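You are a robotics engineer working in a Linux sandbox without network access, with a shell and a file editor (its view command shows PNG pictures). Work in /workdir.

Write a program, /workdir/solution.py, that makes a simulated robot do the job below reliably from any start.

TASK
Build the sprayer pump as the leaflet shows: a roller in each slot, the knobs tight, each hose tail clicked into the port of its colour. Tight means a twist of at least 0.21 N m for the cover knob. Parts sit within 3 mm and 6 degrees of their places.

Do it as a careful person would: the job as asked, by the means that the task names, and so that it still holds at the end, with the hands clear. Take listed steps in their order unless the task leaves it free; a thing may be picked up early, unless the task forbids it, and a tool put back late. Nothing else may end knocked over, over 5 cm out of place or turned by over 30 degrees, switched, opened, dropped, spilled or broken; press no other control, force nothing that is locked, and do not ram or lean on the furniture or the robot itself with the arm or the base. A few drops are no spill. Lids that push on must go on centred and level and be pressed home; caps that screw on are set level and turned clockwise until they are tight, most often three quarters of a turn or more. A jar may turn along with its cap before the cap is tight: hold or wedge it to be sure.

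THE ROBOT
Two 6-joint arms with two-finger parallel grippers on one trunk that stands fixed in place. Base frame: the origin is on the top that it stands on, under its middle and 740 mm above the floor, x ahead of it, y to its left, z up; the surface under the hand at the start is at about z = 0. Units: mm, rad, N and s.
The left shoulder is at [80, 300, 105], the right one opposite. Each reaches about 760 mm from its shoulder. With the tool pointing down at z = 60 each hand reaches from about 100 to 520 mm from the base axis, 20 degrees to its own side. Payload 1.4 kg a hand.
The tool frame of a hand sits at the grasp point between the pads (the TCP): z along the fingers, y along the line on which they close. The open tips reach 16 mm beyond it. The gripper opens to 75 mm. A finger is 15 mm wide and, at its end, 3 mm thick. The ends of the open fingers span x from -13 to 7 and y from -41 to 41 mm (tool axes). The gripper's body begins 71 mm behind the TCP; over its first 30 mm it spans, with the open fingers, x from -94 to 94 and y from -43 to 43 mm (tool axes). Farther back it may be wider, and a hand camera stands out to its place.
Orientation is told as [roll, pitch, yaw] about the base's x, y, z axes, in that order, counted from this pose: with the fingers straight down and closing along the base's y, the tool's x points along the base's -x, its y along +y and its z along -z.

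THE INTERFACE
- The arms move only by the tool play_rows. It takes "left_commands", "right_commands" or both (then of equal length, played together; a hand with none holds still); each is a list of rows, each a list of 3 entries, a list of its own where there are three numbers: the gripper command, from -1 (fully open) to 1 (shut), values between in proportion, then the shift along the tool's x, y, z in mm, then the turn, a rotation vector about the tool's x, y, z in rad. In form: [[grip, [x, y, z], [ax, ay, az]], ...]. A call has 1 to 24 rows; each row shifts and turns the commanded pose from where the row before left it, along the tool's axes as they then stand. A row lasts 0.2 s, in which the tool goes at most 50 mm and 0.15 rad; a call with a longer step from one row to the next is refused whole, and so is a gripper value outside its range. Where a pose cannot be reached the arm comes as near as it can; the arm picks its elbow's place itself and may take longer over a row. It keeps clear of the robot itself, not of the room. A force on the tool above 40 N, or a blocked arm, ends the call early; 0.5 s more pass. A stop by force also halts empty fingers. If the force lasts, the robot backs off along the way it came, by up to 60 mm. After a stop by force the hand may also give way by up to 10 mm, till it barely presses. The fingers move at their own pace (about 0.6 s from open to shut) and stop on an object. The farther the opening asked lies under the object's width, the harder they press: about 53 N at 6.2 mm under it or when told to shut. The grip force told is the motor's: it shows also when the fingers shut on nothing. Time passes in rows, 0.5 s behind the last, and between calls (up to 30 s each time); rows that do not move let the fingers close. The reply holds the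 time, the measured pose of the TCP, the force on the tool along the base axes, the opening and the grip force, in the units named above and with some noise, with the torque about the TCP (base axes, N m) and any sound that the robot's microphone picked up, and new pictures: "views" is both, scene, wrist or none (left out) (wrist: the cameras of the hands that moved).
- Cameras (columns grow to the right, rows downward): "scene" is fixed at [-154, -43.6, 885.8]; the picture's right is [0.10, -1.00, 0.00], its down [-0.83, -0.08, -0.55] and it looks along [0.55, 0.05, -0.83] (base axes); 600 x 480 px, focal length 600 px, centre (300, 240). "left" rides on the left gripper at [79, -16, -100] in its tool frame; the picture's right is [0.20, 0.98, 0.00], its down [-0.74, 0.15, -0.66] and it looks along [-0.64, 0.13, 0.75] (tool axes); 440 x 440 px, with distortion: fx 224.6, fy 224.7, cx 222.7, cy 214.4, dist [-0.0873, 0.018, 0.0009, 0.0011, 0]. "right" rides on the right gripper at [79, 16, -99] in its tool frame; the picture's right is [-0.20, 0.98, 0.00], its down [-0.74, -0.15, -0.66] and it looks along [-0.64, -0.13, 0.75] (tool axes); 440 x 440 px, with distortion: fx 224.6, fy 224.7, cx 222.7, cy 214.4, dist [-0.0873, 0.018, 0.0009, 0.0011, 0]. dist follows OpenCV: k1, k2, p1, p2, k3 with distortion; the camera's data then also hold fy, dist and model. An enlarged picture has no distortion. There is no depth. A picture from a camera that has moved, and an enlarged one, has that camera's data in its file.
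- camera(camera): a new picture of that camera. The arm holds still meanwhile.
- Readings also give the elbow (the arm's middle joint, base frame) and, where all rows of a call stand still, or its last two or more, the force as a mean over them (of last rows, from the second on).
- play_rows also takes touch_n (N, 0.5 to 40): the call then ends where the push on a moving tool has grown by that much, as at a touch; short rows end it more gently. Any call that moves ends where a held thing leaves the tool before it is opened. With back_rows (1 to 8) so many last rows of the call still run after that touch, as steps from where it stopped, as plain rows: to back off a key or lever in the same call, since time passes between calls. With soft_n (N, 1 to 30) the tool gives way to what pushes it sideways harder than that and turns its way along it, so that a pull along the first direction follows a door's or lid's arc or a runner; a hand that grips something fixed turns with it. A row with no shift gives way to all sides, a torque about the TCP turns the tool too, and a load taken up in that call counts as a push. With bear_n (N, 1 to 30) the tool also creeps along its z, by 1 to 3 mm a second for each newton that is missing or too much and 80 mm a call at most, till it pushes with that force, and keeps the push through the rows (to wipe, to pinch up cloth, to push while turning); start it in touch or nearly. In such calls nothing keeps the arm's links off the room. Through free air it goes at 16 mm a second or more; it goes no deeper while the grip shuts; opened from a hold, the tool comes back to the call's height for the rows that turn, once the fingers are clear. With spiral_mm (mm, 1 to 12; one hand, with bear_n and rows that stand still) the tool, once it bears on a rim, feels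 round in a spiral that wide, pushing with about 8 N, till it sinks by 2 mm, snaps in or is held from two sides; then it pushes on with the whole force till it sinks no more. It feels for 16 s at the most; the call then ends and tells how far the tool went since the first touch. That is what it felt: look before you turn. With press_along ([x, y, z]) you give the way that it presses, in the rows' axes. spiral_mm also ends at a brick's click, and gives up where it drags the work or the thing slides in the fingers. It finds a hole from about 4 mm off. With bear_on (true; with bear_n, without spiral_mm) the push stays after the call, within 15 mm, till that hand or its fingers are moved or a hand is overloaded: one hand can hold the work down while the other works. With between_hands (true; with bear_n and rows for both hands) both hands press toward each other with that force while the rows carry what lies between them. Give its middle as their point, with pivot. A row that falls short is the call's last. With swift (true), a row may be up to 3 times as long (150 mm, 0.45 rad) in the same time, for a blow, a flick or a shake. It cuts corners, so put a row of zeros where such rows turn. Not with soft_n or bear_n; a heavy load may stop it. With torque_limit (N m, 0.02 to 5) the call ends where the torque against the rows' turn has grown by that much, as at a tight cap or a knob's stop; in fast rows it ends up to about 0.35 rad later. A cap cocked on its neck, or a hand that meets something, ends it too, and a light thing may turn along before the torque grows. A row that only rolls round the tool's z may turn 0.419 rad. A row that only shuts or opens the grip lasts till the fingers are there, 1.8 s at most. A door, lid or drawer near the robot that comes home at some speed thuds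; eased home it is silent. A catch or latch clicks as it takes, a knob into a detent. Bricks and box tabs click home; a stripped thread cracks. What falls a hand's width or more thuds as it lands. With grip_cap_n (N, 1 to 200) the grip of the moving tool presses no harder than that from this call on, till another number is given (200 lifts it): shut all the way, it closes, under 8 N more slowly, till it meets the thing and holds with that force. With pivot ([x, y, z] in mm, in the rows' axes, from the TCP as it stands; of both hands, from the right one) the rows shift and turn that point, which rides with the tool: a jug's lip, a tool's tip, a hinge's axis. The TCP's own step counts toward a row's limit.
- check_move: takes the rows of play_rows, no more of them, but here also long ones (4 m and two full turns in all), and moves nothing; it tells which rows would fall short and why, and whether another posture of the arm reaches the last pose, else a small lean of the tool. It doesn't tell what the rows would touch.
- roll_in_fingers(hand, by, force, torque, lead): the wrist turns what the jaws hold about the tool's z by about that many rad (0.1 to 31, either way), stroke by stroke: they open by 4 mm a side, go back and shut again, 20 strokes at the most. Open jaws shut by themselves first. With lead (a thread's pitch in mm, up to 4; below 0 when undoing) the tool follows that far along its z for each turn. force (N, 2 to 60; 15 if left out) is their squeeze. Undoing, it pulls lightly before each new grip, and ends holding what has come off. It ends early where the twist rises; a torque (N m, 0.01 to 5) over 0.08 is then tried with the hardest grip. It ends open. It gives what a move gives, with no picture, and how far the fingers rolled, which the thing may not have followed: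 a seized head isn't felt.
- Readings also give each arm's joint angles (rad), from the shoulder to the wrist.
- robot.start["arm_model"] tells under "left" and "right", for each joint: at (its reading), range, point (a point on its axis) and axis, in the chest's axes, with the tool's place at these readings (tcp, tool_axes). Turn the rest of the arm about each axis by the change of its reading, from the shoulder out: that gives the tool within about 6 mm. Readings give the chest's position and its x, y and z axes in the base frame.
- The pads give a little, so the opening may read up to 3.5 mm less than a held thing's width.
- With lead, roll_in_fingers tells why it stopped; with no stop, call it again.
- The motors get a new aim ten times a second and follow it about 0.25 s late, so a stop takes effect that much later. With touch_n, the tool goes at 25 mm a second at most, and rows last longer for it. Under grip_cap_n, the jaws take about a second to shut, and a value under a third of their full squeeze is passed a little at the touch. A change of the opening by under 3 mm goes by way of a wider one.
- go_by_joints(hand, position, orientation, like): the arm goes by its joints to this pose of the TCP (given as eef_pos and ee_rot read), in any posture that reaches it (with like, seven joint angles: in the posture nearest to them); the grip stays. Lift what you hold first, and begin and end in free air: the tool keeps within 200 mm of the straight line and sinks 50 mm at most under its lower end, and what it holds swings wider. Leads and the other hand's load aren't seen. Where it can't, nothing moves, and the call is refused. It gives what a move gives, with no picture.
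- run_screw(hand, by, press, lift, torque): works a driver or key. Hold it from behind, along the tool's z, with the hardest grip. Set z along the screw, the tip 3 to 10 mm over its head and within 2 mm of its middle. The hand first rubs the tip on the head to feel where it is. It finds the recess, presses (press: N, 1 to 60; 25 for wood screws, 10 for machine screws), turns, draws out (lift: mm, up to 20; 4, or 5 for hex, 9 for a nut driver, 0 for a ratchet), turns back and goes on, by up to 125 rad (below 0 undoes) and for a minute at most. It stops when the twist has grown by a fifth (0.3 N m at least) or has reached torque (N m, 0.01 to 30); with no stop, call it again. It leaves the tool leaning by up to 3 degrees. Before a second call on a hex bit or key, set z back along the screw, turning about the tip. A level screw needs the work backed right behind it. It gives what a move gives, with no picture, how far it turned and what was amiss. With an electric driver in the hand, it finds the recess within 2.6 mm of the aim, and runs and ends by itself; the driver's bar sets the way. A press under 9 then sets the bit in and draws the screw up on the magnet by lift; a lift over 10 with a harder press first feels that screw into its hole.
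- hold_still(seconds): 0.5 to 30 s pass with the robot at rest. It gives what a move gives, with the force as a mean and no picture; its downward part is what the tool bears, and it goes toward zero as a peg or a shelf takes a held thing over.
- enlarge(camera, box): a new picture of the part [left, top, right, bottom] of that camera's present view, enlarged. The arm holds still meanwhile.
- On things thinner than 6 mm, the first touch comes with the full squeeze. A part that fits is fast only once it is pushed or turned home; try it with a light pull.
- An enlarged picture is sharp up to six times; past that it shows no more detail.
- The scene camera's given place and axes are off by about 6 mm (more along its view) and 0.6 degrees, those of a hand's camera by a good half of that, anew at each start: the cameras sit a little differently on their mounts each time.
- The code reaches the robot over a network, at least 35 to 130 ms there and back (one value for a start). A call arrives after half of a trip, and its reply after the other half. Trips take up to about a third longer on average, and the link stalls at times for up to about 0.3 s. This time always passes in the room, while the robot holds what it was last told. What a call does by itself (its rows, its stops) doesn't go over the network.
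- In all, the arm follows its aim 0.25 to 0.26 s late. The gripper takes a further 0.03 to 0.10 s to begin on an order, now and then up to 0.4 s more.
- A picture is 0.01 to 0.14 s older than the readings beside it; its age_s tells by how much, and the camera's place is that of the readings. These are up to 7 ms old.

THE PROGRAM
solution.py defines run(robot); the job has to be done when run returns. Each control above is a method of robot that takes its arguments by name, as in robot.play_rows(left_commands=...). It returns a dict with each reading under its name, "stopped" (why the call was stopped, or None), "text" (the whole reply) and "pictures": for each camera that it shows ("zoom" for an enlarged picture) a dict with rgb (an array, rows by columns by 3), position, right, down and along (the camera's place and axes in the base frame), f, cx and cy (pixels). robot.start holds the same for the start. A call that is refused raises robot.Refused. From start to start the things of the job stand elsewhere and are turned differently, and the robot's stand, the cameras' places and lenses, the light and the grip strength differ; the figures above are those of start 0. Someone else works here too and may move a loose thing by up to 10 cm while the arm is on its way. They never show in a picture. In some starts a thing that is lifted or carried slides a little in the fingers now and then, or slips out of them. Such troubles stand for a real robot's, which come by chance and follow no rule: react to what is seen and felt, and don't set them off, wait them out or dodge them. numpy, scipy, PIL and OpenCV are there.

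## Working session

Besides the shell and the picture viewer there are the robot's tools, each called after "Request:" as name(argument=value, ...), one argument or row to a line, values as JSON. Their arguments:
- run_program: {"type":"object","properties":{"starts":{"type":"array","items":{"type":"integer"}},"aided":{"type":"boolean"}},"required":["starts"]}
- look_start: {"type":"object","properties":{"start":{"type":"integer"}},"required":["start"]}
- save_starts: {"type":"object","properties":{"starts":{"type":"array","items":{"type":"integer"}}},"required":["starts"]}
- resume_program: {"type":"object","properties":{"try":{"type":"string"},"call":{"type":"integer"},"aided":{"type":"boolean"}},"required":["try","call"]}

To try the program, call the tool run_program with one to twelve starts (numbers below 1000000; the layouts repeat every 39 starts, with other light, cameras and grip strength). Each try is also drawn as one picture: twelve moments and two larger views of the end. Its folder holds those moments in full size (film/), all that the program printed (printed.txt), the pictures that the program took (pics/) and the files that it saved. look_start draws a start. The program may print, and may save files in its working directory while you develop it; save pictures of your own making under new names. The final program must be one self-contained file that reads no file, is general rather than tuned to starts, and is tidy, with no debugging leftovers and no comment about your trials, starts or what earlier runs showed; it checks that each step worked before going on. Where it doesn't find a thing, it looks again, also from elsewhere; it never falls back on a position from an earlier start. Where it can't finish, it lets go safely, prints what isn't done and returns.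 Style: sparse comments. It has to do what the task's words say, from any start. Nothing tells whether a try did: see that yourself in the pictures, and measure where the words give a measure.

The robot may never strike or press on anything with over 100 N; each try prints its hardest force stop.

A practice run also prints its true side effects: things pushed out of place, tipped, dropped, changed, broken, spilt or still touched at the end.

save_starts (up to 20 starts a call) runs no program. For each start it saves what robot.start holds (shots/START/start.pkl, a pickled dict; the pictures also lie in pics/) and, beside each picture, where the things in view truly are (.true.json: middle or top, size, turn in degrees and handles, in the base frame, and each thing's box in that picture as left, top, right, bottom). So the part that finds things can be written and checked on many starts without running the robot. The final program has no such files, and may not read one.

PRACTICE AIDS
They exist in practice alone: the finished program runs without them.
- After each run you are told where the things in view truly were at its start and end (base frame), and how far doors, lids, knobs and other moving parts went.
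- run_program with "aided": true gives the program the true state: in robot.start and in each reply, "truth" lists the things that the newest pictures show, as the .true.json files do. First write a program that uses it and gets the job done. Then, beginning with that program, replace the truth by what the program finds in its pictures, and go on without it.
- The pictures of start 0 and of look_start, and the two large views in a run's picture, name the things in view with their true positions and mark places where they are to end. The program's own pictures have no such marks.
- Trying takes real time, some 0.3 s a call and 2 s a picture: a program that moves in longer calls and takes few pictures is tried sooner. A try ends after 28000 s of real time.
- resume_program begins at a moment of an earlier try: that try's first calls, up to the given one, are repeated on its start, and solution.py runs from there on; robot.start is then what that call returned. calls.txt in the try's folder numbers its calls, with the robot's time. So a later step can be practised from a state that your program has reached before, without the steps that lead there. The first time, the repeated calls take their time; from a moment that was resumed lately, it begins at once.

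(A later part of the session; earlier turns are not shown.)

```bash
cd /workdir; cat src/a_geom.py src/c_vision.py; cat dev/dbg.py; cat solution.py; cat build.sh
```

```text
"""Builds the sprayer pump with the left arm, guided by its hand camera.

All poses are 4x4 matrices in the pump's frame: z up, x from the green port to
the red one, y from the bore towards the yellow post. Lengths are in mm.
"""
from collections import namedtuple
from contextlib import suppress
from functools import partial

import cv2
import numpy as np
from numpy.linalg import inv, norm
from scipy.optimize import least_squares
from scipy.spatial.transform import Rotation

PI = np.pi
UP = np.array([0.0, 0.0, 1.0])
DOWNWARD = np.diag([-1.0, 1.0, -1.0])


class Failure(Exception):
    pass


# ---------------------------------------------------------------- geometry

def rot(vector):
    return cv2.Rodrigues(np.array(vector, float))[0]


def frame(place=(0, 0, 0), turn=(0, 0, 0)):
    pose = np.eye(4)
    pose[:3, :3] = turn if np.ndim(turn) == 2 else rot(turn)
    pose[:3, 3] = place
    return pose


def upright(place, yaw=0.0):
    return frame(place, UP * yaw)


def raised(pose, height):
    return frame(UP * height) @ pose


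def moved(pose, points):
    return np.asarray(points, float) @ pose[:3, :3].T + pose[:3, 3]


def turn_of(pose):
    return Rotation.from_matrix(pose[:3, :3]).as_rotvec()


def twist_of(pose):
    return np.r_[pose[:3, 3], turn_of(pose)]


def yaw_of(pose):
    return np.arctan2(pose[1, 0], pose[0, 0])


def lean_of(pose):
    return np.arccos(np.clip(pose[2, 2], -1, 1))


def wrap(angle, period=2 * PI):
    return (angle + period / 2) % period - period / 2


def heading(angle):
    return np.stack([np.cos(angle), np.sin(angle), 0 * angle], -1)


def hand_pose(place, yaw, tilt):
    """Fingers down, leaning forward by `tilt`, with the camera trailing."""
    return frame(place, rot(UP * yaw) @ rot([0, -tilt, 0]) @ DOWNWARD)


def distance_to_post(points, eye, post):
    """How near the sight lines from `points` pass an upright cylinder's axis."""
    x, y, _, low, high = post
    rays, start = eye - points, points[:, :2] - (x, y)
    rise = np.maximum(rays[:, 2], 1e-6)
    first, last = np.maximum((low - points[:, 2]) / rise, 0), (high - points[:, 2]) / rise
    nearest = -(start * rays[:, :2]).sum(1) / ((rays[:, :2] ** 2).sum(1) + 1e-9)
    gap = norm(start + rays[:, :2] * np.clip(nearest, first, last)[:, None], axis=1)
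    return np.where(last > first, gap, np.inf)


# ---------------------------------------------------------------- vision

def sample(image, pixels):
    pixels = (pixels - .5).astype(np.float32)
    return cv2.remap(image, pixels[..., 0], pixels[..., 1], cv2.INTER_LINEAR, borderMode=cv2.BORDER_REPLICATE)


class View:
    """An undistorted picture, its camera's pose, and what blocks the sight."""

    def __init__(self, picture, camera, hulls=(), posts=()):
        self.camera, self.posts = camera, list(posts)
        self.focal, self.centre = picture['f'], np.array([picture['cx'], picture['cy']])
        self.rgb = cv2.GaussianBlur(picture['rgb'].astype(np.float32), (0, 0), .8)
        blocked = np.ones(self.rgb.shape[:2], np.uint8)
        blocked[1:-1, 1:-1] = 0
        for hull in hulls:
            cv2.fillConvexPoly(blocked, cv2.convexHull(self.project(hull).astype(np.int32)), 1)
        self.free = 1 - cv2.dilate(blocked, np.ones((7, 7), np.uint8)).astype(np.float32)

    def project(self, points):
        local = moved(inv(self.camera), points)
        return local[..., :2] / np.maximum(local[..., 2:], 1) * self.focal + self.centre

    def scale(self, pose):
        return self.focal / max(moved(inv(self.camera), pose[:3, 3])[2], 1)

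    def outline(self, shape, pose):
        outline = Outline(moved(inv(pose), self.camera[:3, 3]))
        shape(outline)
        rows = outline.rows
        for post in self.posts:
            rows = rows[distance_to_post(moved(pose, rows[:, :3]), self.camera[:3, 3], post) > post[2]]
        return rows

    def match(self, shape, pose, reach):
        """Seeks each visible outline point's edge within `reach` pixels across it."""
        rows = self.outline(shape, pose)
        if len(rows):
            rows = rows[sample(self.free, self.project(moved(pose, rows[:, :3]))[None])[0] > .5]
        if not len(rows):
            return np.zeros((0, 3)), np.zeros((0, 2)), np.zeros((0, 2)), 0
        points = rows[:, :3]
        pixels, ahead, outside = (self.project(moved(pose, points + .1 * step))
                                  for step in (0, rows[:, 3:6], rows[:, 6:9]))
        normals = (ahead - pixels)[:, ::-1] * (1, -1)
        normals *= (np.sign((normals * (outside - pixels)).sum(1)) / (norm(normals, axis=1) + 1e-12))[:, None]
        offsets = np.arange(-reach - 3, reach + 3.01, .5)
        profile = sample(self.rgb, pixels[:, None] + normals[:, None] * offsets[:, None])
        slope = norm(profile[:, 6:-4] - profile[:, 4:-6], axis=2)
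        tint = (np.log(profile + 8) * rows[:, None, 9:12]).sum(2)
        contrast = np.where(rows[:, 9:12].any(1)[:, None], tint[:, :-10] - tint[:, 10:], slope / 10) / rows[:, 12:]
        offsets, mid = offsets[6:-6], slope[:, 1:-1]
        peak = (mid >= slope[:, :-2]) & (mid > slope[:, 2:]) & (contrast[:, 1:-1] > 1)
        merit = peak * np.minimum(contrast[:, 1:-1], 3) * np.sqrt(mid) * np.exp(-(offsets / reach) ** 2)
        best, found = merit.argmax(1), merit.max(1) > 0
        a, b, c = (slope[np.arange(len(best)), best + k] for k in range(3))
        shift = offsets[best] + .25 * np.clip((a - c) / np.minimum(a - 2 * b + c, -1e-6), -1, 1)
        return points[found], (pixels + normals * shift[:, None])[found], normals[found], len(points)

    def search(self, shape, pose, radius, yaws=(0,)):
        """Slides and turns the shape in its own plane; gives (merit, pose), best first."""
        step = max(2.5 / self.scale(pose), radius / 16)
        steps = np.arange(-(radius // step), radius // step + 1) * step
        grid = np.stack(np.meshgrid(steps, steps, [0.0]), -1).reshape(-1, 3)
        tints = np.log(cv2.GaussianBlur(self.rgb, (0, 0), .4 * step * self.scale(pose)) + 8)
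        results = []
        for yaw in yaws:
            turned = pose @ upright(MID, yaw)
            rows = self.outline(shape, turned)
            rows = rows[::1 + len(rows) // 120]
            if len(rows) < 8:
                continue
            shifts = (grid @ pose[:3, :3].T)[:, None]
            inner, outer = (self.project(moved(turned, rows[:, :3] + s * step * rows[:, 6:9]) + shifts) for s in (-1, 1))
            change = sample(tints, inner) - sample(tints, outer)
            contrast = np.where(rows[:, 9:12].any(1), (change * rows[:, 9:12]).sum(2), norm(change, axis=2) / 2)
            free = sample(self.free, (inner + outer) / 2)
            merit = (np.clip(contrast / (2 * rows[:, 12]), -.3, 1) * free).sum(1) / np.maximum(free.sum(1), .6 * len(rows))
            results.append((merit.max(), frame(shifts[merit.argmax(), 0]) @ turned))
        return sorted(results, key=lambda result: -result[0])

    def on_level(self, pixel, height):
        ray = self.camera[:3, :3] @ np.r_[(pixel - self.centre) / self.focal, 1]
        return self.camera[:3, 3] + ray * (height - self.camera[2, 3]) / min(ray[2], -.05)

    def blobs(self, hue, size, height):
        """Places at a height where a patch of that hue and size stands out, clearest first."""
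        small, free = (cv2.resize(image, None, fx=.25, fy=.25, interpolation=cv2.INTER_AREA) for image in (self.rgb, self.free))
        tint = np.log(small + 8) @ np.float32(HUES[hue])
        sigma = size * self.scale(frame(self.on_level(np.array(self.free.shape) / 2, height))) / 4
        inner, outer = (cv2.GaussianBlur(tint * free, (0, 0), s) / (cv2.GaussianBlur(free, (0, 0), s) + 1e-3)
                        for s in (sigma, 2 * sigma))
        strength = (inner - outer) * free
        peaks = np.argwhere((strength == cv2.dilate(strength, np.ones((5, 5)))) & (strength > .02))
        return [self.on_level(4 * peak[::-1] + 2, height) for peak in sorted(peaks, key=lambda p: -strength[tuple(p)])]


Fit = namedtuple('Fit', 'pose share count')


def fit(sights, prior, spread, start=None, reach=2.5):
    """Refines a pose on (view, shape) pairs. `spread` is the prior's (xy, z, lean, yaw)."""
    pose = prior if start is None else start
    stiffness = np.array(spread, float)[[0, 0, 1, 2, 2, 3]] ** -2.0
    for fraction in (1, .7, .45, .25, 0, 0):
        spans = [max(3, round(fraction * reach * view.scale(pose))) for view, _ in sights]
        matches = [view.match(shape, pose, span) for (view, shape), span in zip(sights, spans)]
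        for _ in range(3):
            normal, pull, count = np.diag(stiffness), stiffness * twist_of(inv(prior) @ pose), 0
            for (view, _), (points, pixels, normals, _), span in zip(sights, matches, spans):
                seen = inv(view.camera) @ pose
                local, now = moved(seen, points), view.project(moved(pose, points))
                miss = ((now - pixels) * normals).sum(1)
                push = np.c_[view.focal * normals, -((now - view.centre) * normals).sum(1)] / local[:, 2:] @ seen[:3, :3]
                slopes = np.c_[push, np.cross(points, push)]
                weights = 1 / (1 + (miss / (.3 * span)) ** 2) ** 2 * min(1, (3 / span) ** 2)
                normal += slopes.T @ (slopes * weights[:, None])
                pull += slopes.T @ (weights * miss)
                count += (np.abs(miss) < 1).sum()
            step = -np.linalg.solve(normal, pull)
            pose = pose @ frame(step[:3], step[3:])
    return Fit(pose, count / max(1, sum(match[3] for match in matches)), count)


"""dev hooks: logging, overlays, checkpoints"""
import sys, os, pickle, time, copy, numpy as np, cv2
sys.path.insert(0,'/workdir/dev')
import core; from core import *
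np.set_printoptions(suppress=True,precision=2,linewidth=200)
LOG=None; NP=[0]; SAVE=True; QUIET=[False]; JOB=[None]; LAST=[{}]
def say(*a):
    global LOG
    if LOG is None: LOG=open('dbg.txt','a')
    print(*a,file=LOG,flush=True)
class Counter:
    def __init__(s,r): s.r=r; s.n=0; s.start=r.start; s.Refused=r.Refused
    def __getattr__(s,k):
        f=getattr(s.r,k)
        def g(**kw):
            s.n+=1; r=f(**kw)
            if r.get('truth'): LAST[0]=r
            return r
        return g
def tw(T):
    t=twist_of(T); return '[%.2f %.2f %.2f | %.2f %.2f %.2f]'%(*t[:3],*np.degrees(t[3:]))
def pl(T):
    return '(%.2f %.2f %.2f yaw %.1f lean %.2f %.2f)'%(*T[:3,3],np.degrees(yaw_of(T)),*np.degrees(T[:2,2]))
def overlay(view,items,s=1):
    im=getattr(view,'raw',view.rgb); im=cv2.resize(np.clip(im[...,::-1],0,255).astype(np.uint8),None,fx=s,fy=s,interpolation=cv2.INTER_CUBIC)
    for shape,pose in items:
        rows=view.outline(shape,pose)
        if not len(rows): continue
        u=view.project(moved(pose,rows[:,:3])); u=u[sample(view.free,u[None])[0]>.5] 
        pts,pix,n,_=view.match(shape,pose,3); g=view.project(moved(pose,pts)); g=g[np.abs(((g-pix)*n).sum(1))<1]
        for U,c in((u,(255,0,255)),(g,(0,255,255))):
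            for p in U*s-.5: cv2.circle(im,(int(p[0]*8),int(p[1]*8)),6,c,-1,cv2.LINE_AA,3)
    return im
_vi=core.View.__init__
def vi(s,picture,*a,**k):
    _vi(s,picture,*a,**k); s.raw=picture['rgb']; s.pic=picture; s.args=(a,k); NP[0]+=1; s.id=NP[0]; s.items={}
    if SAVE:
        os.makedirs('v',exist_ok=True); pickle.dump((picture,a,k),open('v/%03d.pkl'%s.id,'wb')); cv2.imwrite('v/%03d.jpg'%s.id,s.raw[...,::-1])
core.View.__init__=vi
_fit=core.fit
def nm(shape): return getattr(shape,'func',shape).__qualname__.split('_shape')[0]
def fit(sights,prior,spread,start=None,reach=2.5):
    f=_fit(sights,prior,spread,start,reach); v,shape=sights[0]
    if SAVE and (f.share>.5 or not QUIET[0]):
        say('  fit v%d'%v.id,nm(shape),pl(f.pose),'d',tw(inv(prior)@f.pose),'share %.2f n %d'%(f.share,f.count))
        for v,shape in sights:
            if not(nm(shape) in v.items and v.items[nm(shape)][2]>f.count*1.1):
                v.items[nm(shape)]=(shape,f.pose,f.count); cv2.imwrite('v/%03d.jpg'%v.id,overlay(v,[x[:2] for x in v.items.values()]),[1,92])
    return f
core.fit=fit
import re
def extra(r): return [l for l in r['text'].split('\n') if not re.match(r'(left|right)_(eef_pos|ee_rot|force|mean force|torque|grip_width|grip_force|joint angles|elbow):|chest|clock|(left|right) joints allow',l)]
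_play=core.Arm.play
def play(s,path,**k):
    ok=_play(s,path,**k); G=s.true_chain(s.goal)[0]; T=s.tool
    f=lambda v:' '.join('%5.1f'%x for x in v)
    J=JOB[0]; P=moved(T@J.hold,-J.held.length*UP) if J and J.held and J.arm is s else moved(T,TIP*UP)
    say('%4d %6.1f n%-2d'%(s.robot.n,s.reply['clock'],len(path)),'foot' if J and J.held else 'tip ',f(P),'lag',f(T[:3,3]-G[:3,3]),'|',f(np.degrees(turn_of(T@inv(G)))),'F',f(s.base[:3,:3]@s.read('force')),'Tz %.2f'%s.read('torque')[2],'s0 %.1f'%s.side[0],'w',s.width,s.read('grip_force'),'' if ok else 'STOP',*extra(s.reply),k or '')
    return ok
core.Arm.play=play
_cal=core.Arm.calibrate
def cal(s,S):
    r=_cal(s,S); say('  cal',len(S),'rms',r.std(0)*np.repeat([.4,.115],3),'off',np.degrees(s.offsets),'back',np.degrees(s.backlash),'flange',tw(s.flange),'pump in base',pl(inv(s.base))); s.S=S; return r
core.Arm.calibrate=cal
def checkpoint(job,name):
    r=job.robot; job.robot=job.arm.robot=None
    pickle.dump((job,r.n,NP[0]),open(f'ck_{name}.pkl','wb')); job.robot=job.arm.robot=r; say('CHECKPOINT',name,'call',r.n); print('ck',name,r.n)
def restore(robot,path):
    job,n,NP[0]=pickle.load(open(path,'rb')); r=Counter(robot); r.n=n
    for t in job.loose+job.fitted+([job.held] if job.held else []): t.part=[p for p in PARTS if p.name==t.part.name][0]
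    job.robot=job.arm.robot=r; JOB[0]=job; return job
TP=inv(upright((364.35,45.65,0),np.radians(-135)))
def truth(r,*names):
    for t in r.get('truth',[]) if isinstance(r.get('truth'),list) else r.get('truth',{}).get('things',[]):
        if any(n in t['name'] for n in names): say('   T',t['name'],moved(TP,t['centre']).round(1),'yaw',round(t['yaw']+135,1),'tilt',t['tilt'],t['foot_top_z'])

def quiet(name):
    f=getattr(core.Job,name)
    def g(*a,**k):
        QUIET[0]=True
        try: return f(*a,**k)
        finally: QUIET[0]=False
    setattr(core.Job,name,g)
quiet('spot')

_ji=core.Job.__init__
def ji(s,r): _ji(s,r); JOB[0]=s
core.Job.__init__=ji
_look=core.Arm.look
def look(s,*a,**k):
    m=s.motors; v=_look(s,*a,**k)
    if VERB[0]: say('     look dq told',1e3*(m-s.motors),'angles',1e3*(s.angles-s.motors))
    return v
core.Arm.look=look; VERB=[0]
def first(job,part): return [t for t in job.loose if t.part is part][0]

_plan=core.Job.plan
def plan(s,thing,seat,*a):
    t=time.process_time(); g,e=_plan(s,thing,seat,*a); T=e@g; b=s.arm.bearing
    say('PLAN',thing.part.name,pl(thing.pose),'->',pl(e),'tilt %.2f'%np.arccos(-g[2,2]),'swing %.2f %.2f'%tuple(wrap(yaw_of(P@g@frame(MID,DOWNWARD))-b(P[:3,3])) for P in(thing.pose,e)),'room %.1f'%clearance(T,thing.part.width+8,s.posts(thing)),'cpu %.1f'%(time.process_time()-t))
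    return g,e
core.Job.plan=plan
_ch=core.Job.find_hold
def ch(s):
    f=_ch(s); say('  hold (tool frame) top',s.hold[:3,3],'foot',s.foot,'vs plan',tw(s.grasp@s.hold),'depth %.1f'%-moved(inv(s.hold),TIP*UP)[2],f)
    T=[t for t in things(LAST[0]) if s.held.part.name in t['name'] and (s.held.part is not COVER or 'knob' not in t['name'])]
    if T:
        c=moved(s.held.pose,(0,13.5,-12.5) if s.held.part is COVER else -s.held.length/2*UP); t=min(T,key=lambda t:norm(moved(TP,t['centre'])-c)); say('  HOLDT est-true',c-moved(TP,t['centre']),'tilt est %.1f true'%np.degrees(lean_of(s.held.pose)),t['tilt'])
    return f
core.Job.find_hold=ch
_lo=core.Job.locate
def lo(s,thing,radius):
    _sk=core.seek; R=[]
    def sk(*a): R.append(_sk(*a)); return R[-1]
    core.seek=sk
    try: _lo(s,thing,radius)
    finally: core.seek=_sk; say('  LOC',thing.part.name.split()[-1],'share %.2f n %d'%(R[-1].share,R[-1].count))
core.Job.locate=lo
def tr(job,*names): truth(job.robot.camera(camera='left'),*names)

def things(r): return r.get('truth',[]) if isinstance(r.get('truth'),list) else r.get('truth',{}).get('things',[])
_cp=core.Job.check_pump
def cp(s):
    f=_cp(s)
    if s.held and LAST[0]:
        c=moved(inv(s.pump)@s.held.pose,-s.held.length/2*UP); T=[moved(TP,t['centre']) for t in things(LAST[0]) if s.held.part.name in t['name'] and (s.held.part is not COVER or 'knob' not in t['name'])]
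        if s.held.part is COVER: c=moved(inv(s.pump)@s.held.pose,(0,13.5,-12.5))
        if T:
            t=min(T,key=lambda t:norm(t-c)); d=c-t; v=s.held.place-moved(s.arm.tool,s.arm.mount[:3,3]); b=np.arctan2(v[1],v[0])
            say('  ERR',s.held.part.name.split()[-1],'ahead %.2f aside %.2f z %.2f'%(d@heading(b),d@heading(b+PI/2),d[2]))
    return f
core.Job.check_pump=cp

_ps=core.Job.plan_strokes
def ps(s,knob,seat):
    t=time.process_time(); g,e,a=_ps(s,knob,seat)
    say('PLAN',knob.part.name,pl(knob.pose),'->',pl(e),'tilt %.2f angle %.2f cpu %.1f'%(np.arccos(-g[2,2]),a,time.process_time()-t)); return g,e,a
core.Job.plan_strokes=ps
_cs=core.Job.inspect
def cs(s,thing):
    _se=core.View.search; R=[]
    def se(v,shape,pose,*a):
        f=_se(v,shape,pose,*a); say('  SEATV',thing.part.name.split()[-1],'v%d'%v.id,'merit %.2f off'%f[0][0],(f[0][1]-pose)[:3,3]); return f
    core.View.search=se
    try: r=_cs(s,thing)
    finally: core.View.search=_se
    say('  SEAT',thing.part.name,'%.2f'%r)
    if LAST[0]:
        T=[t for t in things(LAST[0]) if thing.part.name in t['name'] and (thing.part is not COVER or 'knob' not in t['name'])]
        if T:
            t=min(T,key=lambda t:norm((moved(TP,t['centre'])-thing.place)[:2])); say('  SEATT',t['name'],'est seat',pl(s.pump@thing.pose),'true',moved(TP,t['centre']).round(1),round(t['yaw']+135,1),t['tilt'],t['foot_top_z'])
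    return r
core.Job.inspect=cs
_an=core.Arm.anchor
def an(s): _an(s); say('  ANCHOR',s.hand,'refused' if s.adrift else 'ok',tw(inv(s.aim)@s.told()))
core.Arm.anchor=an
_tr=core.Job.turn_rotor
def trn(s,turn):
    say('TURN',turn); truth(s.robot.camera(camera='left'),'roller','rotor'); _tr(s,turn); say('TURNED'); truth(s.robot.camera(camera='left'),'roller','rotor','body')
core.Job.turn_rotor=trn
def traced(name):
    f=getattr(core.Job,name)
    def g(s,*a,**k):
        try: r=f(s,*a,**k)
        except Exception as e: say('FAIL',name,repr(e)); raise
        if name!='check_hold' : say('  RET',name,r if np.ndim(r)==0 else '')
        return r
    setattr(core.Job,name,g)
for n in ('lower','regrip','tighten','pick','fetch','insert','fit_knob','fit_tail','check_hold','put_back'): traced(n)
_at=core.Job.attempt
def at(s,name,step):
    say('STEP',name,'call',s.robot.n,'t %.0f'%s.arm.reply['clock'],time.strftime('%H:%M:%S')); return _at(s,name,step)
core.Job.attempt=at
_rc=core.Job.free_hand
def rc(s):
    say('RECOVER'); r=s.robot.camera(camera='scene'); cv2.imwrite('rec_%d.jpg'%s.robot.n,r['pictures']['scene']['rgb'][...,::-1]); truth(r,''); return _rc(s)
core.Job.free_hand=rc
_sv=core.Job.survey
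def sv(s):
    _sv(s); say('SURVEY',[(t.part.name,t.place[:2].round(0).tolist()) for t in s.loose],'missing',[p.name for p in PARTS if s.missing(p)])
core.Job.survey=sv
import sys; sys.path.insert(0,'/workdir/dev')
from dbg import *
import inject
inject.PLAN.update({
 4:[('roller 5','stray',7),('roller 4','stray',4)],
 6:[('roller 3','drop',24),('knob 2','regrip',3)],
 7:[('bearing','drop',12),('green hose tail','drop',9),('roller 6','stray',8)],
 8:[('rotor','drop',8),('cover','drop',10)],
 9:[('roller 2','fail',22),('cover','fail',12),('knob 1','drop',11),('red hose tail','fail',8)],
 10:[('rotor','fail',8),('bearing','fail',12),('knob 3','fail',11),('roller 3','stray',4)],
})
def run(robot):
    core.run(Counter(robot))
#!/bin/bash
cd /workdir; cat src/*.py > dev/core.py
```

```bash
cd /workdir; cat src/b_shapes.py; cat dev/inject.py
```

```text
# ---------------------------------------------------------------- shapes

# Weights on log(r, g, b) that are higher inside an edge than outside it.
HUES = dict(any=(0, 0, 0), blue=(-1, 0, 1), warm=(1, 0, -1), red=(1, -1, 0), unred=(-1, 1, 0),
            green=(-.5, 1, -.5), ungreen=(.5, -1, .5), yellow=(.5, .5, -1),
            pale=(0, 0, 1), light=(.33, .34, .33), dark=(-.33, -.34, -.33))
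NEAR, FAR = 1, -1

FLOOR, PORT, RIM, EAR, STUD, BOSS = 34.6, 56.6, 66.2, 76.3, 85.0, 91.2
AXLE = np.array([0.0, -5.0, 0.0])
STUDS = 55 * heading(np.radians([90, 210, 330]))
PORTS = dict(green=np.array([-86.0, 0, 0]), red=np.array([86.0, 0, 0]))


class Outline:
    """The edges of a thing that show from `eye`, in the thing's own frame."""

    def __init__(self, eye):
        self.eye = eye
        self.rows = np.zeros((0, 13))

    def facing(self, points, out):
        sight = (self.eye - points)[..., :2]
        return (sight * out[..., :2]).sum(-1) / (norm(sight, axis=-1) + 1e-9)

    def add(self, points, along, out, hue, contrast, side=0, beyond=0.0):
        rows = np.zeros((len(points), 13))
        rows[:, :3], rows[:, 3:6], rows[:, 6:9], rows[:, 9:] = points, along, out, (*HUES[hue], contrast)
        if side:
            rows = rows[self.facing(points, rows[:, 6:9]) * side > beyond]
        self.rows = np.vstack([self.rows, rows])

    def ring(self, centre, z, radius, count, *look, span=(0, 2 * PI)):
        angles = span[0] + (np.arange(count) + .5) / count * (span[1] - span[0])
        out = heading(angles)
        self.add(np.r_[centre[:2], z] + radius * out, np.cross(UP, out), out, *look)

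    def line(self, start, end, out, count, *look):
        start, step = np.array(start, float), np.subtract(end, start)
        self.add(start + np.outer((np.arange(count) + .5) / count, step), step / norm(step), out, *look)

    def flanks(self, centre, low, high, radius, count, *look):
        sight = self.eye[:2] - centre[:2]
        spread = np.arccos(min(1, radius / norm(sight)))
        for out in heading(np.arctan2(sight[1], sight[0]) + np.array([-spread, spread])):
            foot = np.r_[centre[:2], 0] + radius * out
            self.line(foot + low * UP, foot + high * UP, out, count, *look)

    def include(self, shape, place):
        part = Outline(self.eye - place)
        shape(part)
        part.rows[:, :3] += place
        self.rows = np.vstack([self.rows, part.rows])

    def hide(self, post):
        self.rows = self.rows[distance_to_post(self.rows[:, :3], self.eye, post) > post[2]]


MID = np.zeros(3)


def base_shape(o):
    for hue, port in PORTS.items():
        o.ring(port, 56.44, 14.88, 40, hue, .25, FAR)
        o.ring(port, 56.76, 8.44, 30, 'un' + hue, .25, NEAR)
    for x in (-1, 1):
        o.line((109.1 * x, -30, 22), (109.1 * x, 30, 22), (x, 0, 0), 10, 'blue', .3)
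        for y in (-1, 1):
            o.line((55 * x, 49.1 * y, 22), (92 * x, 49.1 * y, 22), (0, y, 0), 6, 'blue', .3)
    o.flanks(STUDS[0], 35, 60, 9.5, 8, 'yellow', .2)


def stud_shape(o):
    o.flanks(MID, -8, -2.5, 4, 5, 'any', .5)
    o.ring(MID, -.14, 3.18, 14, 'any', .5, FAR, .2)


def pump_shape(o):
    base_shape(o)
    o.hide((0, 0, 49, 22, RIM))
    o.ring(MID, 66.0, 37.86, 90, 'warm', .2)
    o.ring(MID, 66.4, 47.7, 60, 'blue', .3, FAR, .1)
    for stud in STUDS:
        o.include(stud_shape, stud + STUD * UP)


def closed_pump_shape(o):
    base_shape(o)
    o.hide((0, 0, 49, 22, EAR))
    for stud in STUDS:
        o.hide((*stud[:2], 11, 62, EAR))
    o.include(seated_cover_shape, AXLE + BOSS * UP)
    for stud in STUDS:
        o.include(stud_shape, stud + STUD * UP)


def empty_pump_shape(o):
    pump_shape(o)
    o.ring(AXLE, FLOOR, 8.56, 30, 'dark', .15)


def rotor_shape(o):
    top, foot, radius, slot = -51.6, -81.9, 32.5, 8.5
    reach, gap = np.sqrt(radius ** 2 - slot ** 2), np.arcsin(slot / radius) + .04
    for angle in np.arange(6) * PI / 3:
        out, across = heading(angle), heading(angle + PI / 2)
        vane = (angle + gap, angle + PI / 3 - gap)
        o.ring(MID, top, radius, 8, 'any', .3, FAR, span=vane)
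        o.ring(MID, foot, radius, 8, 'any', .3, NEAR, .1, span=vane)
        o.ring(24 * out, top, slot, 12, 'any', .3, NEAR, span=(angle + PI / 2, angle + 1.5 * PI))
        for side in (-across, across):
            corner = reach * out + slot * side
            o.line(24 * out + slot * side + top * UP, corner - out + top * UP, -side, 4, 'any', .3, FAR)
            o.line(corner + (foot + 2) * UP, corner + (top - 2) * UP, corner / radius, 6, 'any', .3, NEAR)
    o.hide((0, 0, 9.5, top, 2))
    o.flanks(MID, -48, -3, 8, 14, 'any', .3)
    o.ring(MID, -1, 7.7, 24, 'any', .3, FAR, .1)


def seated_rotor_shape(o):
    top, radius, slot = -51.6, 32.5, 8.5
    reach, gap = np.sqrt(radius ** 2 - slot ** 2), np.arcsin(slot / radius) + .04
    for angle in np.arange(6) * PI / 3:
        out, across = heading(angle), heading(angle + PI / 2)
        o.ring(MID, top, radius, 8, 'light', .1, FAR, span=(angle + gap, angle + PI / 3 - gap))
        o.ring(24 * out, top, slot, 12, 'dark', .1, NEAR, span=(angle + PI / 2, angle + 1.5 * PI))
        for side in (-across, across):
            start = 24 * out + slot * side + top * UP
            o.line(start, start + (reach - 25) * out, -side, 6, 'light', .1, FAR, -.3)
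    o.hide((0, 0, 9.5, top, 2))
    o.flanks(MID, -46, -3, 8, 10, 'any', .3)


def cover_shape(o):
    top, foot = -14.9, -22.95
    for stud, angle in zip(STUDS - AXLE, np.radians([90, 210, 330])):
        edge, ear = (angle + .27, angle + 2 * PI / 3 - .27), (angle - PI / 2, angle + PI / 2)
        o.ring(-AXLE, top, 47.9, 22, 'any', .3, FAR, span=edge)
        o.ring(-AXLE, foot, 47.9, 22, 'any', .3, NEAR, .1, span=edge)
        o.ring(stud, top, 9.9, 14, 'any', .3, FAR, span=ear)
        o.ring(stud, foot, 9.9, 14, 'any', .3, NEAR, .1, span=ear)
        o.ring(stud, top, 4.72, 16, 'any', .3, NEAR)
    for x in (-1, 1):
        o.line((0, 49.85, top), (10 * x, 31.7, top), (.88 * x, .48, 0), 14, 'yellow', .3)
    o.hide((0, 0, 24.5, top, 0))
    o.ring(MID, 0, 22.9, 44, 'any', .2, FAR)
    o.ring(MID, -.1, 16.3, 60, 'dark', .15)


def seated_cover_shape(o):
    cover_shape(o)
    for x, y, _ in STUDS - AXLE:
        o.hide((x, y, 5.5, -16, -5))
    o.hide((0, 0, 9, -1, 26))


def seated_bearing_shape(o):
    o.ring(MID, 0, 13.6, 50, 'red', .25)
    o.ring(MID, 0, 10.85, 40, 'unred', .25)


def bearing_shape(o):
    seated_bearing_shape(o)
    o.ring(MID, -1.1, 16.2, 30, 'any', .2, FAR, .1)
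    o.ring(MID, -19, 16.2, 30, 'any', .2, NEAR, .2)


def knob_shape(o):
    angles = (np.arange(72) + .5) * PI / 36
    radial, radius = heading(angles), (14.45 + 1.53 * np.cos(6 * angles))[:, None]
    along = np.cross(UP, radial) * radius - 9.2 * np.sin(6 * angles)[:, None] * radial
    along /= norm(along, axis=1)[:, None]
    out, facing = np.cross(along, UP), o.facing(radial, radial)
    top = radius * radial - 1.27 * np.where(((out + UP) @ o.eye < 0)[:, None], out, UP)
    low = radius * radial - 13.1 * UP
    behind = low + (low - o.eye) * 11 / (o.eye[2] + 13)
    off_stem = distance_to_post(behind, o.eye, (0, 0, 9, -24, -13)) > 9.7
    for points, shown, side in ((top, facing < 0, FAR), (low, (facing > .4) & off_stem, NEAR)):
        o.add(points[shown], along[shown], out[shown], 'dark', .2, side, .15)
    o.ring(MID, .15, 5.59, 30, 'warm', .3)
    o.ring(MID, .18, 4.36, 30, 'dark', .3, NEAR, -.3)


def hexagon(o, hue, z, side):
    for out in heading(np.arange(6) * PI / 3):
        middle, half = 12.2 * out + z * UP, 5.8 * np.cross(UP, out)
        o.line(middle - half, middle + half, out, 10, hue, .25, side)


def seated_tail_shape(o, hue):
    hexagon(o, hue, -32.6, FAR)
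    o.hide((0, 0, 9.5, -32, 0))
    o.ring(MID, 0, 7.03, 40, hue, .25, FAR, .2)
    o.ring(MID, 0, 5.34, 30, 'dark', .15, NEAR)


def tail_shape(o, hue):
    hexagon(o, hue, -41.6, NEAR)
    seated_tail_shape(o, hue)


def whole_tail_shape(o, hue):
    hexagon(o, hue, -41.6, NEAR)
    o.rows = o.rows[np.abs(o.rows[:, :3] @ np.cross(UP, o.eye)) > 8 * norm(o.eye[:2])]
    o.ring(MID, -56.9, 8.1, 50, hue, .25, NEAR, .15)
    seated_tail_shape(o, hue)


def roller_shape(o):
    o.ring(MID, -.8, 7.9, 36, 'light', .1, FAR, .1)
    o.flanks(MID, -18, -3, 8.1, 10, 'light', .1)


def whole_roller_shape(o):
    o.ring(MID, -.9, 7.75, 36, 'any', .3, FAR, .1)
    o.flanks(MID, -29, -3, 8.05, 18, 'any', .3)
    o.ring(MID, -30.1, 7.75, 36, 'any', .3, NEAR, .1)


def seated_roller_shape(o):
    o.ring(MID, -.8, 7.9, 44, 'light', .15)


def finger_shape(o, width):
    for s in (-1, 1):
        def at(x, thickness, z):
            return x, s * (width / 2 + thickness), z
        o.line(at(6, .5, 16), at(6, 1.5, 16), (.8, 0, .6), 4, 'any', .3)
        o.line(at(4.87, 2.79, 13), at(4.86, 5.85, -4), (0, s, 0), 14, 'any', .3)
        o.line(at(5.15, 9.07, -18), at(5.18, 16.22, -35), (0, s, 0), 10, 'any', .3)
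        if s * o.eye[1] < width / 2 - 8:
            o.line(at(4, .08, 13.5), at(-2, .08, 13.5), (0, -s, 0), 6, 'any', .3)
            o.line(at(-7.69, -.18, 12), at(-32.8, .98, -15), (0, -s, 0), 14, 'any', .3)


def hand_hulls(width):
    """Convex pieces of the fingers and the gripper's body, in the tool frame."""
    cuts = ((15, -4, 3), (-12, -28, 7.5), (-55, -62, 25))
    hulls = [[(x, s * (width / 2 + t), z) for z, back, thick in cuts[i:i + 2] for x in (5.5, back) for t in (0, thick)]
             for s in (-1, 1) for i in (0, 1)]
    hulls.append([(x, y, z) for x in (-90, 12) for y in (-60, 60) for z in (-52, -100)])
    return [np.array(hull, float) for hull in hulls]


"""dev only: faults of my own making, to exercise the recovery paths"""
import os, dbg, core
from dbg import *
START=int(os.getcwd().split('start')[-1]) if 'start' in os.getcwd() else -1
PLAN={}
STEP=[None]; DONE=set()
_at=core.Job.attempt
def at(s,name,step): STEP[0]=name; return _at(s,name,step)
core.Job.attempt=at
def due(kind):
    for k in PLAN.get(START,[]):
        if k[0]==STEP[0] and k[1]==kind and k not in DONE: return k
_lower=core.Job.lower
def lower(s,seat,until,gate=-9,force=8):
    k=due('drop') or due('fail')
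    if k and until<k[2]:
        DONE.add(k); h=_lower(s,seat,k[2],gate,force); say('INJECT',k,h)
        if k[1]=='drop': s.arm.open_to(s.held.part.width+6)
        raise Failure('injected '+k[1])
    return _lower(s,seat,until,gate,force)
core.Job.lower=lower
_rel=core.Job.release
def rel(s,seat):
    k=due('stray')
    if k:
        DONE.add(k); out=(seat[:3,3]-AXLE)*(1,1,0); out/=norm(out); say('INJECT',k)
        s.arm.slide(frame(out*k[2])@s.arm.true_chain(s.arm.goal)[0],pace=3); s.arm.settle(s.foot,1)
    return _rel(s,seat)
core.Job.release=rel
_rg=core.Job.regrip; N=[0]
def rg(s,*a):
    k=due('regrip'); r=_rg(s,*a)
    if k:
        N[0]+=1
        if N[0]>=k[2]: DONE.add(k); N[0]=0; say('INJECT',k); raise Failure('injected')
    return r
core.Job.regrip=rg
```

```bash
cd /workdir; sed -n 268,297p src/e_job.py; ls runs | tail -30; cat tmp/s1.py; cat tmp/ed.py
```

```text
        arm.clasp(part.width)
        self.held, self.hold, self.grasp = thing, inv(arm.tool) @ thing.pose, grasp
        arm.slide(raised(arm.tool, 22), pace=8)
        self.check_hold(strictly=True)

    def straddle(self, pose, part):
        """Brings the open fingers down round a part on the pump."""
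        arm = self.arm
        arm.aim_grip(part.width + 16)
        self.travel(arm.eased(raised(pose, part.depth + 15)))
        arm.settle(TIP * UP, 2)
        arm.slide(pose)

    def find_hold(self):
        """Looks how the part lies in the fingers, searching wider if it has slid. True if it is seen."""
        thing, tool = self.held, self.arm.tool
        thing.pose, shape = tool @ self.hold, thing.part.shapes.held
        view, pinch = self.gaze(thing, 12), tool @ frame((TIP - 4) * UP)
        found = fit([(view, shape)], thing.pose, (1.5, 1.5, .02, .05))
        if found.share < .75:
            leaning = [pinch @ frame(MID, (0, lean, 0)) @ inv(pinch) @ thing.pose for lean in (0, -.15, .15, -.3, .3)]
            finds = [find for pose in leaning for drop in range(0, thing.part.depth + 4, 6)
                     for find in view.search(shape, raised(pose, -drop), 7)]
            fits = [fit([(view, shape)], pose, (4, 4, .08, .1)) for _, pose in sorted(finds, key=lambda find: -find[0])[:4]]
            found = max([found] + [other for other in fits if other.share > max(.65, found.share + .1)],
                        key=lambda other: other.count)
        if found.share > .5:
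            thing.pose, self.hold = found.pose, inv(self.arm.tool) @ found.pose
        return found.share > .5

025_start6
025_start7
025_start8
025_start9
026_start1
026_start12
026_start13
026_start14
026_start15
026_start16
026_start17
026_start18
026_start19
026_start2
026_start3
026_start5
027_start0
027_start13
028_start0
028_start1
028_start10
028_start11
028_start13
028_start15
028_start3
028_start4
028_start6
028_start7
028_start8
028_start9
import re,glob,numpy as np,sys
np.set_printoptions(suppress=True,precision=2,linewidth=200)
R={}
for d in sorted(glob.glob('/workdir/runs/%s_start*'%sys.argv[1])):
    L=open(d+'/dbg.txt').read().split('\n')
    for i,l in enumerate(L):
        if l.startswith('  SEATT'):
            j=i-1
            while 'SEATV' not in L[j]: j-=1
            m=re.search(r'SEATV (\w+) v(\d+) merit (\S+) off \[(.*)\]',L[j]); off=np.array(m[4].split(),float)
            t=re.search(r'est seat \((\S+) (\S+) (\S+) .* true \[(.*?)\]',l); est=np.array(t.groups()[:3],float); tr=np.array(t[4].split(),float)
            R.setdefault(m[1],[]).append((float(m[3]),*off[:2],*(tr-est)[:2],np.hypot(tr[0],tr[1]+5),np.hypot(est[0]+off[0],est[1]+off[1]+5),int(d.split('start')[1]),int(m[2])))
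for k,v in R.items():
    v=np.array(v); print(k,len(v),'merit',np.percentile(v[:,0],[0,10,50]),'|off|',np.percentile(np.hypot(v[:,1],v[:,2]),[50,90,100]))
v=np.array(R['roller']); print(v[np.argsort(-np.hypot(v[:,1],v[:,2]))][:14]); print(np.std(v[:,5]-v[:,6]),np.mean(v[:,5]-v[:,6]), np.sort(v[:,5]))
def sub(path,a,b):
    s=open(path).read(); assert s.count(a)==1,(path,a,s.count(a)); open(path,'w').write(s.replace(a,b))
def between(path,a,b,new):
    s=open(path).read(); i=s.index(a); j=s.index(b,i); open(path,'w').write(s[:i]+new+s[j:])
A='/workdir/src/d_arm.py'; J='/workdir/src/e_job.py'; V='/workdir/src/c_vision.py'; B='/workdir/src/b_shapes.py'; G='/workdir/src/a_geom.py'; D='/workdir/dev/dbg.py'
```

```bash
cd /workdir; for r in 028 027 026; do for d in runs/${r}_start*; do echo "== $d"; cat $d/printed.txt | head -20 | cut -c1-160; done; done 2>/dev/null | head -150
```

```text
== runs/028_start0
The pump is built.
== runs/028_start1
The pump is built.
== runs/028_start10
rotor: injected fail
roller 3: it is no longer where it was
roller 3: it is no longer where it was
seating of the rollers: one is not home in its slot
seating of the rollers: one is not home in its slot
seating of the rollers: one is not home in its slot
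seating of the rollers: one is not home in its slot
seating of the rollers: one is not home in its slot
seating of the rollers: one is not home in its slot
Stopped: gave up on the seating of the rollers
Not done: seating of the rollers, cover, bearing, knob 1, knob 2, knob 3, green hose tail, red hose tail
== runs/028_start11
bearing: it slipped out of the fingers
knob 3: it is no longer where it was
The pump is built.
== runs/028_start13
roller 2: it has slid in the fingers
roller 2: it has slid in the fingers
roller 2: it is no longer where it was
roller 2: it is no longer where it was
roller 2: it is no longer where it was
roller 2: it is no longer where it was
Stopped: gave up on the roller 2
Not done: roller 2, roller 3, roller 4, roller 5, roller 6, seating of the rollers, cover, bearing, knob 1, knob 2, knob 3, green hose tail, red hose tail
== runs/028_start15
bearing: it slipped out of the fingers
The pump is built.
== runs/028_start3
seating of the rollers: one is not home in its slot
seating of the rollers: one is not home in its slot
seating of the rollers: one is not home in its slot
seating of the rollers: one is not home in its slot
seating of the rollers: one is not home in its slot
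seating of the rollers: one is not home in its slot
Stopped: gave up on the seating of the rollers
Not done: seating of the rollers, cover, bearing, knob 1, knob 2, knob 3, green hose tail, red hose tail
== runs/028_start4
seating of the rollers: one is not home in its slot
seating of the rollers: one is not home in its slot
seating of the rollers: one is not home in its slot
seating of the rollers: one is not home in its slot
seating of the rollers: one is not home in its slot
seating of the rollers: one is not home in its slot
Stopped: gave up on the seating of the rollers
Not done: seating of the rollers, cover, bearing, knob 1, knob 2, knob 3, green hose tail, red hose tail
== runs/028_start6
roller 3: injected drop
knob 2: injected
red hose tail: it has slid in the fingers
The pump is built.
== runs/028_start7
seating of the rollers: one is not home in its slot
seating of the rollers: one is not home in its slot
seating of the rollers: one is not home in its slot
seating of the rollers: one is not home in its slot
seating of the rollers: one is not home in its slot
seating of the rollers: one is not home in its slot
Stopped: gave up on the seating of the rollers
Not done: seating of the rollers, cover, bearing, knob 1, knob 2, knob 3, green hose tail, red hose tail
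== runs/028_start8
rotor: injected drop
seating of the rollers: one is not home in its slot
seating of the rollers: one is not home in its slot
seating of the rollers: one is not home in its slot
seating of the rollers: one is not home in its slot
seating of the rollers: one is not home in its slot
seating of the rollers: one is not home in its slot
Stopped: gave up on the seating of the rollers
Not done: seating of the rollers, cover, bearing, knob 1, knob 2, knob 3, green hose tail, red hose tail
== runs/028_start9
roller 2: injected fail
cover: it slipped out of the fingers
cover: injected fail
knob 1: injected drop
red hose tail: injected fail
The pump is built.
== runs/027_start0
  tour told-aim [-0.61 -0.81 1.25 | 0.41 0.11 -0.50]
  tour told-aim [2.77 0.20 0.76 | 0.45 0.23 -0.28]
  tour told-aim [0.94 -0.10 0.90 | -0.35 0.34 -0.28]
  tour told-aim [-1.10 3.46 0.03 | 0.02 -0.06 -0.45]
gbj dt 0.80 told-aim [-0.80 0.19 0.58 | 0.13 0.00 0.06] None []
  tour told-aim [-0.72 0.13 0.56 | 0.13 0.00 0.06]
  tour told-aim [1.58 -1.58 -2.24 | 0.20 0.23 0.33]
  tour told-aim [0.61 0.90 -0.05 | -0.41 0.06 -0.50]
  tour told-aim [-2.05 1.09 1.05 | 0.08 -0.17 -0.17]
wrong told-aim [-8.36 6.99 0.30 | -0.02 -0.20 -3.78]
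gbj dt 0.80 told-aim [0.96 -1.73 0.69 | 0.33 0.63 -0.78] None []
  tour told-aim [-1.38 -1.50 0.50 | 0.05 -0.29 -0.28]
  tour told-aim [-0.32 -1.67 0.80 | 0.27 0.34 -0.06]
  tour told-aim [-1.90 0.90 1.08 | -0.38 -0.06 -0.39]
  tour told-aim [-2.05 -0.46 2.07 | 0.08 -0.23 0.11]
wrong told-aim [-10.55 6.88 0.83 | -0.02 -0.20 -3.78]
gbj dt 0.80 told-aim [0.09 -0.19 0.08 | 0.06 -0.00 0.00] None []
  tour told-aim [-2.94 -0.84 2.06 | 0.09 -0.29 -0.39]
  tour told-aim [-0.73 -1.23 -1.26 | 0.40 -0.29 0.00]
  tour told-aim [2.79 1.50 0.45 | -0.38 0.29 -0.39]
== runs/027_start13
  tour told-aim [1.43 0.55 0.00 | 0.42 0.46 0.11]
  tour told-aim [0.64 0.43 -2.01 | 0.23 0.34 -0.00]
  tour told-aim [1.96 -0.70 0.45 | -0.29 0.52 -0.50]
  tour told-aim [-0.90 -0.50 1.21 | 0.31 -0.29 0.39]
gbj dt 0.70 told-aim [-1.44 -0.30 0.92 | 0.29 -0.40 0.28] None []
  tour told-aim [-1.57 -0.24 0.74 | 0.29 -0.40 0.28]
  tour told-aim [-0.31 -1.00 -1.47 | 0.06 -0.29 0.22]
  tour told-aim [1.84 -0.40 1.61 | -0.35 0.63 -0.28]
  tour told-aim [-2.60 0.57 -0.98 | 0.31 -0.46 0.11]
wrong told-aim [-11.95 6.90 -0.47 | -0.08 -0.88 -3.49]
gbj dt 0.80 told-aim [-0.14 -0.19 1.06 | 0.17 0.46 -0.95] None []
  tour told-aim [-1.60 -0.58 -0.07 | -0.08 -0.34 -0.39]
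  tour told-aim [1.40 0.35 -0.75 | 0.20 0.17 0.11]
  tour told-aim [-0.19 -0.70 0.05 | -0.35 0.34 -0.28]
  tour told-aim [-1.10 0.11 1.15 | 0.43 -0.29 0.39]
wrong told-aim [-11.54 6.67 0.04 | -0.11 -0.88 -3.16]
gbj dt 0.80 told-aim [0.66 -0.30 1.28 | 0.01 0.29 0.05] None []
  tour told-aim [-1.80 0.34 1.20 | -0.31 -0.06 -0.39]
  tour told-aim [0.68 1.59 -0.48 | 0.26 0.11 0.11]
  tour told-aim [1.28 -0.60 0.61 | -0.21 0.34 -0.39]
== runs/026_start1
roller 6: there is no way to hold it
roller 6: there is no way to hold it
roller 6: there is no way to hold it
roller 6: there is no way to hold it
roller 6: there is no way to hold it
roller 6: there is no way to hold it
Stopped: gave up on the roller 6
Not done: roller 6, cover, bearing, knob 1, knob 2, knob 3, green hose tail, red hose tail
== runs/026_start12
The pump is built.
== runs/026_start13
roller 1: there is no way to hold it
roller 1: there is no way to hold it
roller 1: there is no way to hold it
roller 1: there is no way to hold it
roller 1: there is no way to hold it
roller 1: there is no way to hold it
Stopped: gave up on the roller 1
Not done: roller 1, roller 2, roller 3, roller 4, roller 5, roller 6, cover, bearing, knob 1, knob 2, knob 3, green hose tail, red hose tail
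== runs/026_start14
The pump is built.
== runs/026_start15
knob 3: the fingers missed it
knob 3: the fingers missed it
knob 3: it was not found
knob 3: it was not found
```

```bash
cd /workdir; python3 tmp/s1.py 028; python3 tmp/s1.py 026; for d in runs/026_start*; do echo "== $d"; cat $d/printed.txt | uniq -c | cut -c1-160; done
```

```text
rotor 12 merit [0.87 0.87 0.88] |off| [0.94 1.45 2.12]
roller 112 merit [0.87 0.99 1.  ] |off| [ 1.81  9.43 17.82]
cover 6 merit [0.53 0.54 0.55] |off| [0.32 0.63 0.63]
bearing 6 merit [0.91 0.93 0.96] |off| [0.49 0.59 0.68]
knob 20 merit [0.72 0.74 0.88] |off| [1.1  2.43 2.89]
tail 12 merit [0.78 0.79 0.84] |off| [0.64 1.03 1.9 ]
[[  0.87 -12.18  13.01  16.67  -5.43  32.7   33.54   4.   151.  ]
 [  0.92  -8.93  13.   -10.23  14.37  34.96  33.7    4.   135.  ]
 [  1.    -7.31  13.    -7.43  14.37  35.24  33.9    4.   124.  ]
 [  1.    13.     0.81  12.37   1.67  33.21  33.12   4.   161.  ]
 [  1.    -0.01 -13.    -0.07 -13.22  26.78  26.62   4.   147.  ]
 [  1.    -3.24  12.19  -3.13  12.97  34.74  33.96   4.   114.  ]
 [  1.    10.57   6.5   10.98   5.92  27.5   26.84   4.   143.  ]
 [  1.     4.88   9.75   5.44  10.75  35.06  33.92   4.   103.  ]
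 [  1.    -0.82 -10.56  -1.47 -11.82  27.37  26.26   4.   131.  ]
 [  1.     5.69   8.93   5.88   9.    30.52  30.31   3.   133.  ]
 [  0.99   8.94   4.06   8.18   3.12  26.89  26.89   4.   119.  ]
 [  1.     8.13   4.87   8.88   3.82  26.99  25.75   4.   129.  ]
 [  1.    -0.82  -8.94  -2.27  -9.62  27.25  25.65   4.   120.  ]
 [  1.     6.5    5.68   6.58   5.4   30.28  30.26   3.   126.  ]]
0.9609434507095098 -0.12088287636214434 [22.63 22.81 22.81 22.81 23.06 23.06 23.06 23.06 23.06 23.06 23.3  23.3  23.3  23.3  23.3  23.3  23.3  23.3  23.3  23.3  23.3  23.3  23.32 23.5  23.5  23.5  23.5  23.58 23.78 23.78 23.78 23.85 23.85
 23.85 23.85 24.   24.   24.   24.01 24.01 24.01 24.01 24.03 24.03 24.54 24.54 24.8  24.8  24.8  24.8  24.8  24.8  24.8  24.8  24.97 24.97 25.24 25.53 25.75 25.75 25.75 25.75 25.84 26.03 26.03 26.03
 26.71 26.78 26.86 26.89 26.99 27.25 27.37 27.5  27.6  27.6  27.67 27.75 28.09 28.68 28.74 29.02 29.05 29.66 29.66 29.7  29.7  29.7  29.7  29.7  29.75 29.75 29.75 29.75 29.84 29.84 29.84 29.84 29.84
 29.84 30.06 30.28 30.52 30.81 31.78 31.78 32.7  33.21 34.74 34.96 35.06 35.24]
rotor 12 merit [0.86 0.86 0.89] |off| [0.66 1.32 2.72]
roller 62 merit [0.92 0.97 1.  ] |off| [0.98 1.77 5.18]
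cover 9 merit [0.53 0.53 0.54] |off| [0.63 0.89 0.89]
bearing 9 merit [0.92 0.94 0.96] |off| [0.69 1.8  1.99]
knob 26 merit [0.72 0.78 0.86] |off| [1.5  2.46 2.95]
tail 16 merit [0.77 0.78 0.85] |off| [0.9  1.42 1.65]
[[ 1.    5.12  0.78  4.71  0.24 29.   29.41  3.   64.  ]
 [ 1.   -2.18 -1.25 -1.3  -1.48 25.75 26.   19.   53.  ]
 [ 1.    1.39 -1.58  1.01 -2.22 26.03 25.65  1.   43.  ]
 [ 0.99  1.94 -0.4   0.16 -1.45 24.03 22.22 17.   71.  ]
 [ 0.99  1.04 -1.55 -0.48 -0.52 24.03 25.62  2.   61.  ]
 [ 0.96  0.35 -1.81 -0.55 -1.62 25.09 25.67 17.   43.  ]
 [ 1.    1.78  0.    0.22 -0.78 22.81 24.31 14.   80.  ]
 [ 0.98  1.32 -1.05  0.59  0.82 24.54 26.52  2.   43.  ]
 [ 0.94  0.84 -1.45  0.23 -0.96 24.8  25.52 14.   43.  ]
 [ 1.    1.05  1.2   0.59 -0.11 23.3  22.86 15.   72.  ]
 [ 1.    1.41 -0.08  0.53 -1.4  23.3  22.44  5.   72.  ]
 [ 1.    1.39  0.09 -0.15 -0.64 22.63 24.14 16.   62.  ]
 [ 1.   -0.86 -0.99 -1.01 -1.72 25.75 25.04 14.   52.  ]
 [ 0.95  0.98 -0.87 -0.31 -0.69 24.8  25.6  19.   43.  ]]
0.752558367065568 -0.3358119185663689 [22.63 22.63 22.63 22.81 22.81 22.81 23.06 23.06 23.06 23.06 23.06 23.06 23.06 23.06 23.3  23.3  23.3  23.3  23.3  23.3  23.5  23.5  23.5  23.78 23.78 23.85 23.85 23.85 23.85 24.   24.   24.   24.01
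 24.01 24.01 24.01 24.03 24.03 24.03 24.03 24.03 24.29 24.54 24.54 24.54 24.54 24.7  24.7  24.7  24.8  24.8  24.8  24.8  24.8  24.8  24.8  24.97 25.09 25.75 25.75 26.03 29.  ]
== runs/026_start1
      6 roller 6: there is no way to hold it
      1 Stopped: gave up on the roller 6
      1 Not done: roller 6, cover, bearing, knob 1, knob 2, knob 3, green hose tail, red hose tail
== runs/026_start12
      1 The pump is built.
== runs/026_start13
      6 roller 1: there is no way to hold it
      1 Stopped: gave up on the roller 1
      1 Not done: roller 1, roller 2, roller 3, roller 4, roller 5, roller 6, cover, bearing, knob 1, knob 2, knob 3, green hose tail, red hose tail
== runs/026_start14
      1 The pump is built.
== runs/026_start15
      2 knob 3: the fingers missed it
      4 knob 3: it was not found
      1 Stopped: gave up on the knob 3
      1 Not done: knob 3, green hose tail, red hose tail
== runs/026_start16
      1 roller 5: it has slid in the fingers
      1 The pump is built.
== runs/026_start17
      1 knob 2: it is no longer where it was
      1 knob 2: it has slid in the fingers
      1 The pump is built.
== runs/026_start18
      1 The pump is built.
== runs/026_start19
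      1 The pump is built.
== runs/026_start2
      1 The pump is built.
== runs/026_start3
      1 roller 3: it is not in its place
      5 roller 3: it would not go in
      1 Stopped: gave up on the roller 3
      1 Not done: roller 3, roller 4, roller 5, roller 6, cover, bearing, knob 1, knob 2, knob 3, green hose tail, red hose tail
== runs/026_start5
      1 The pump is built.
```

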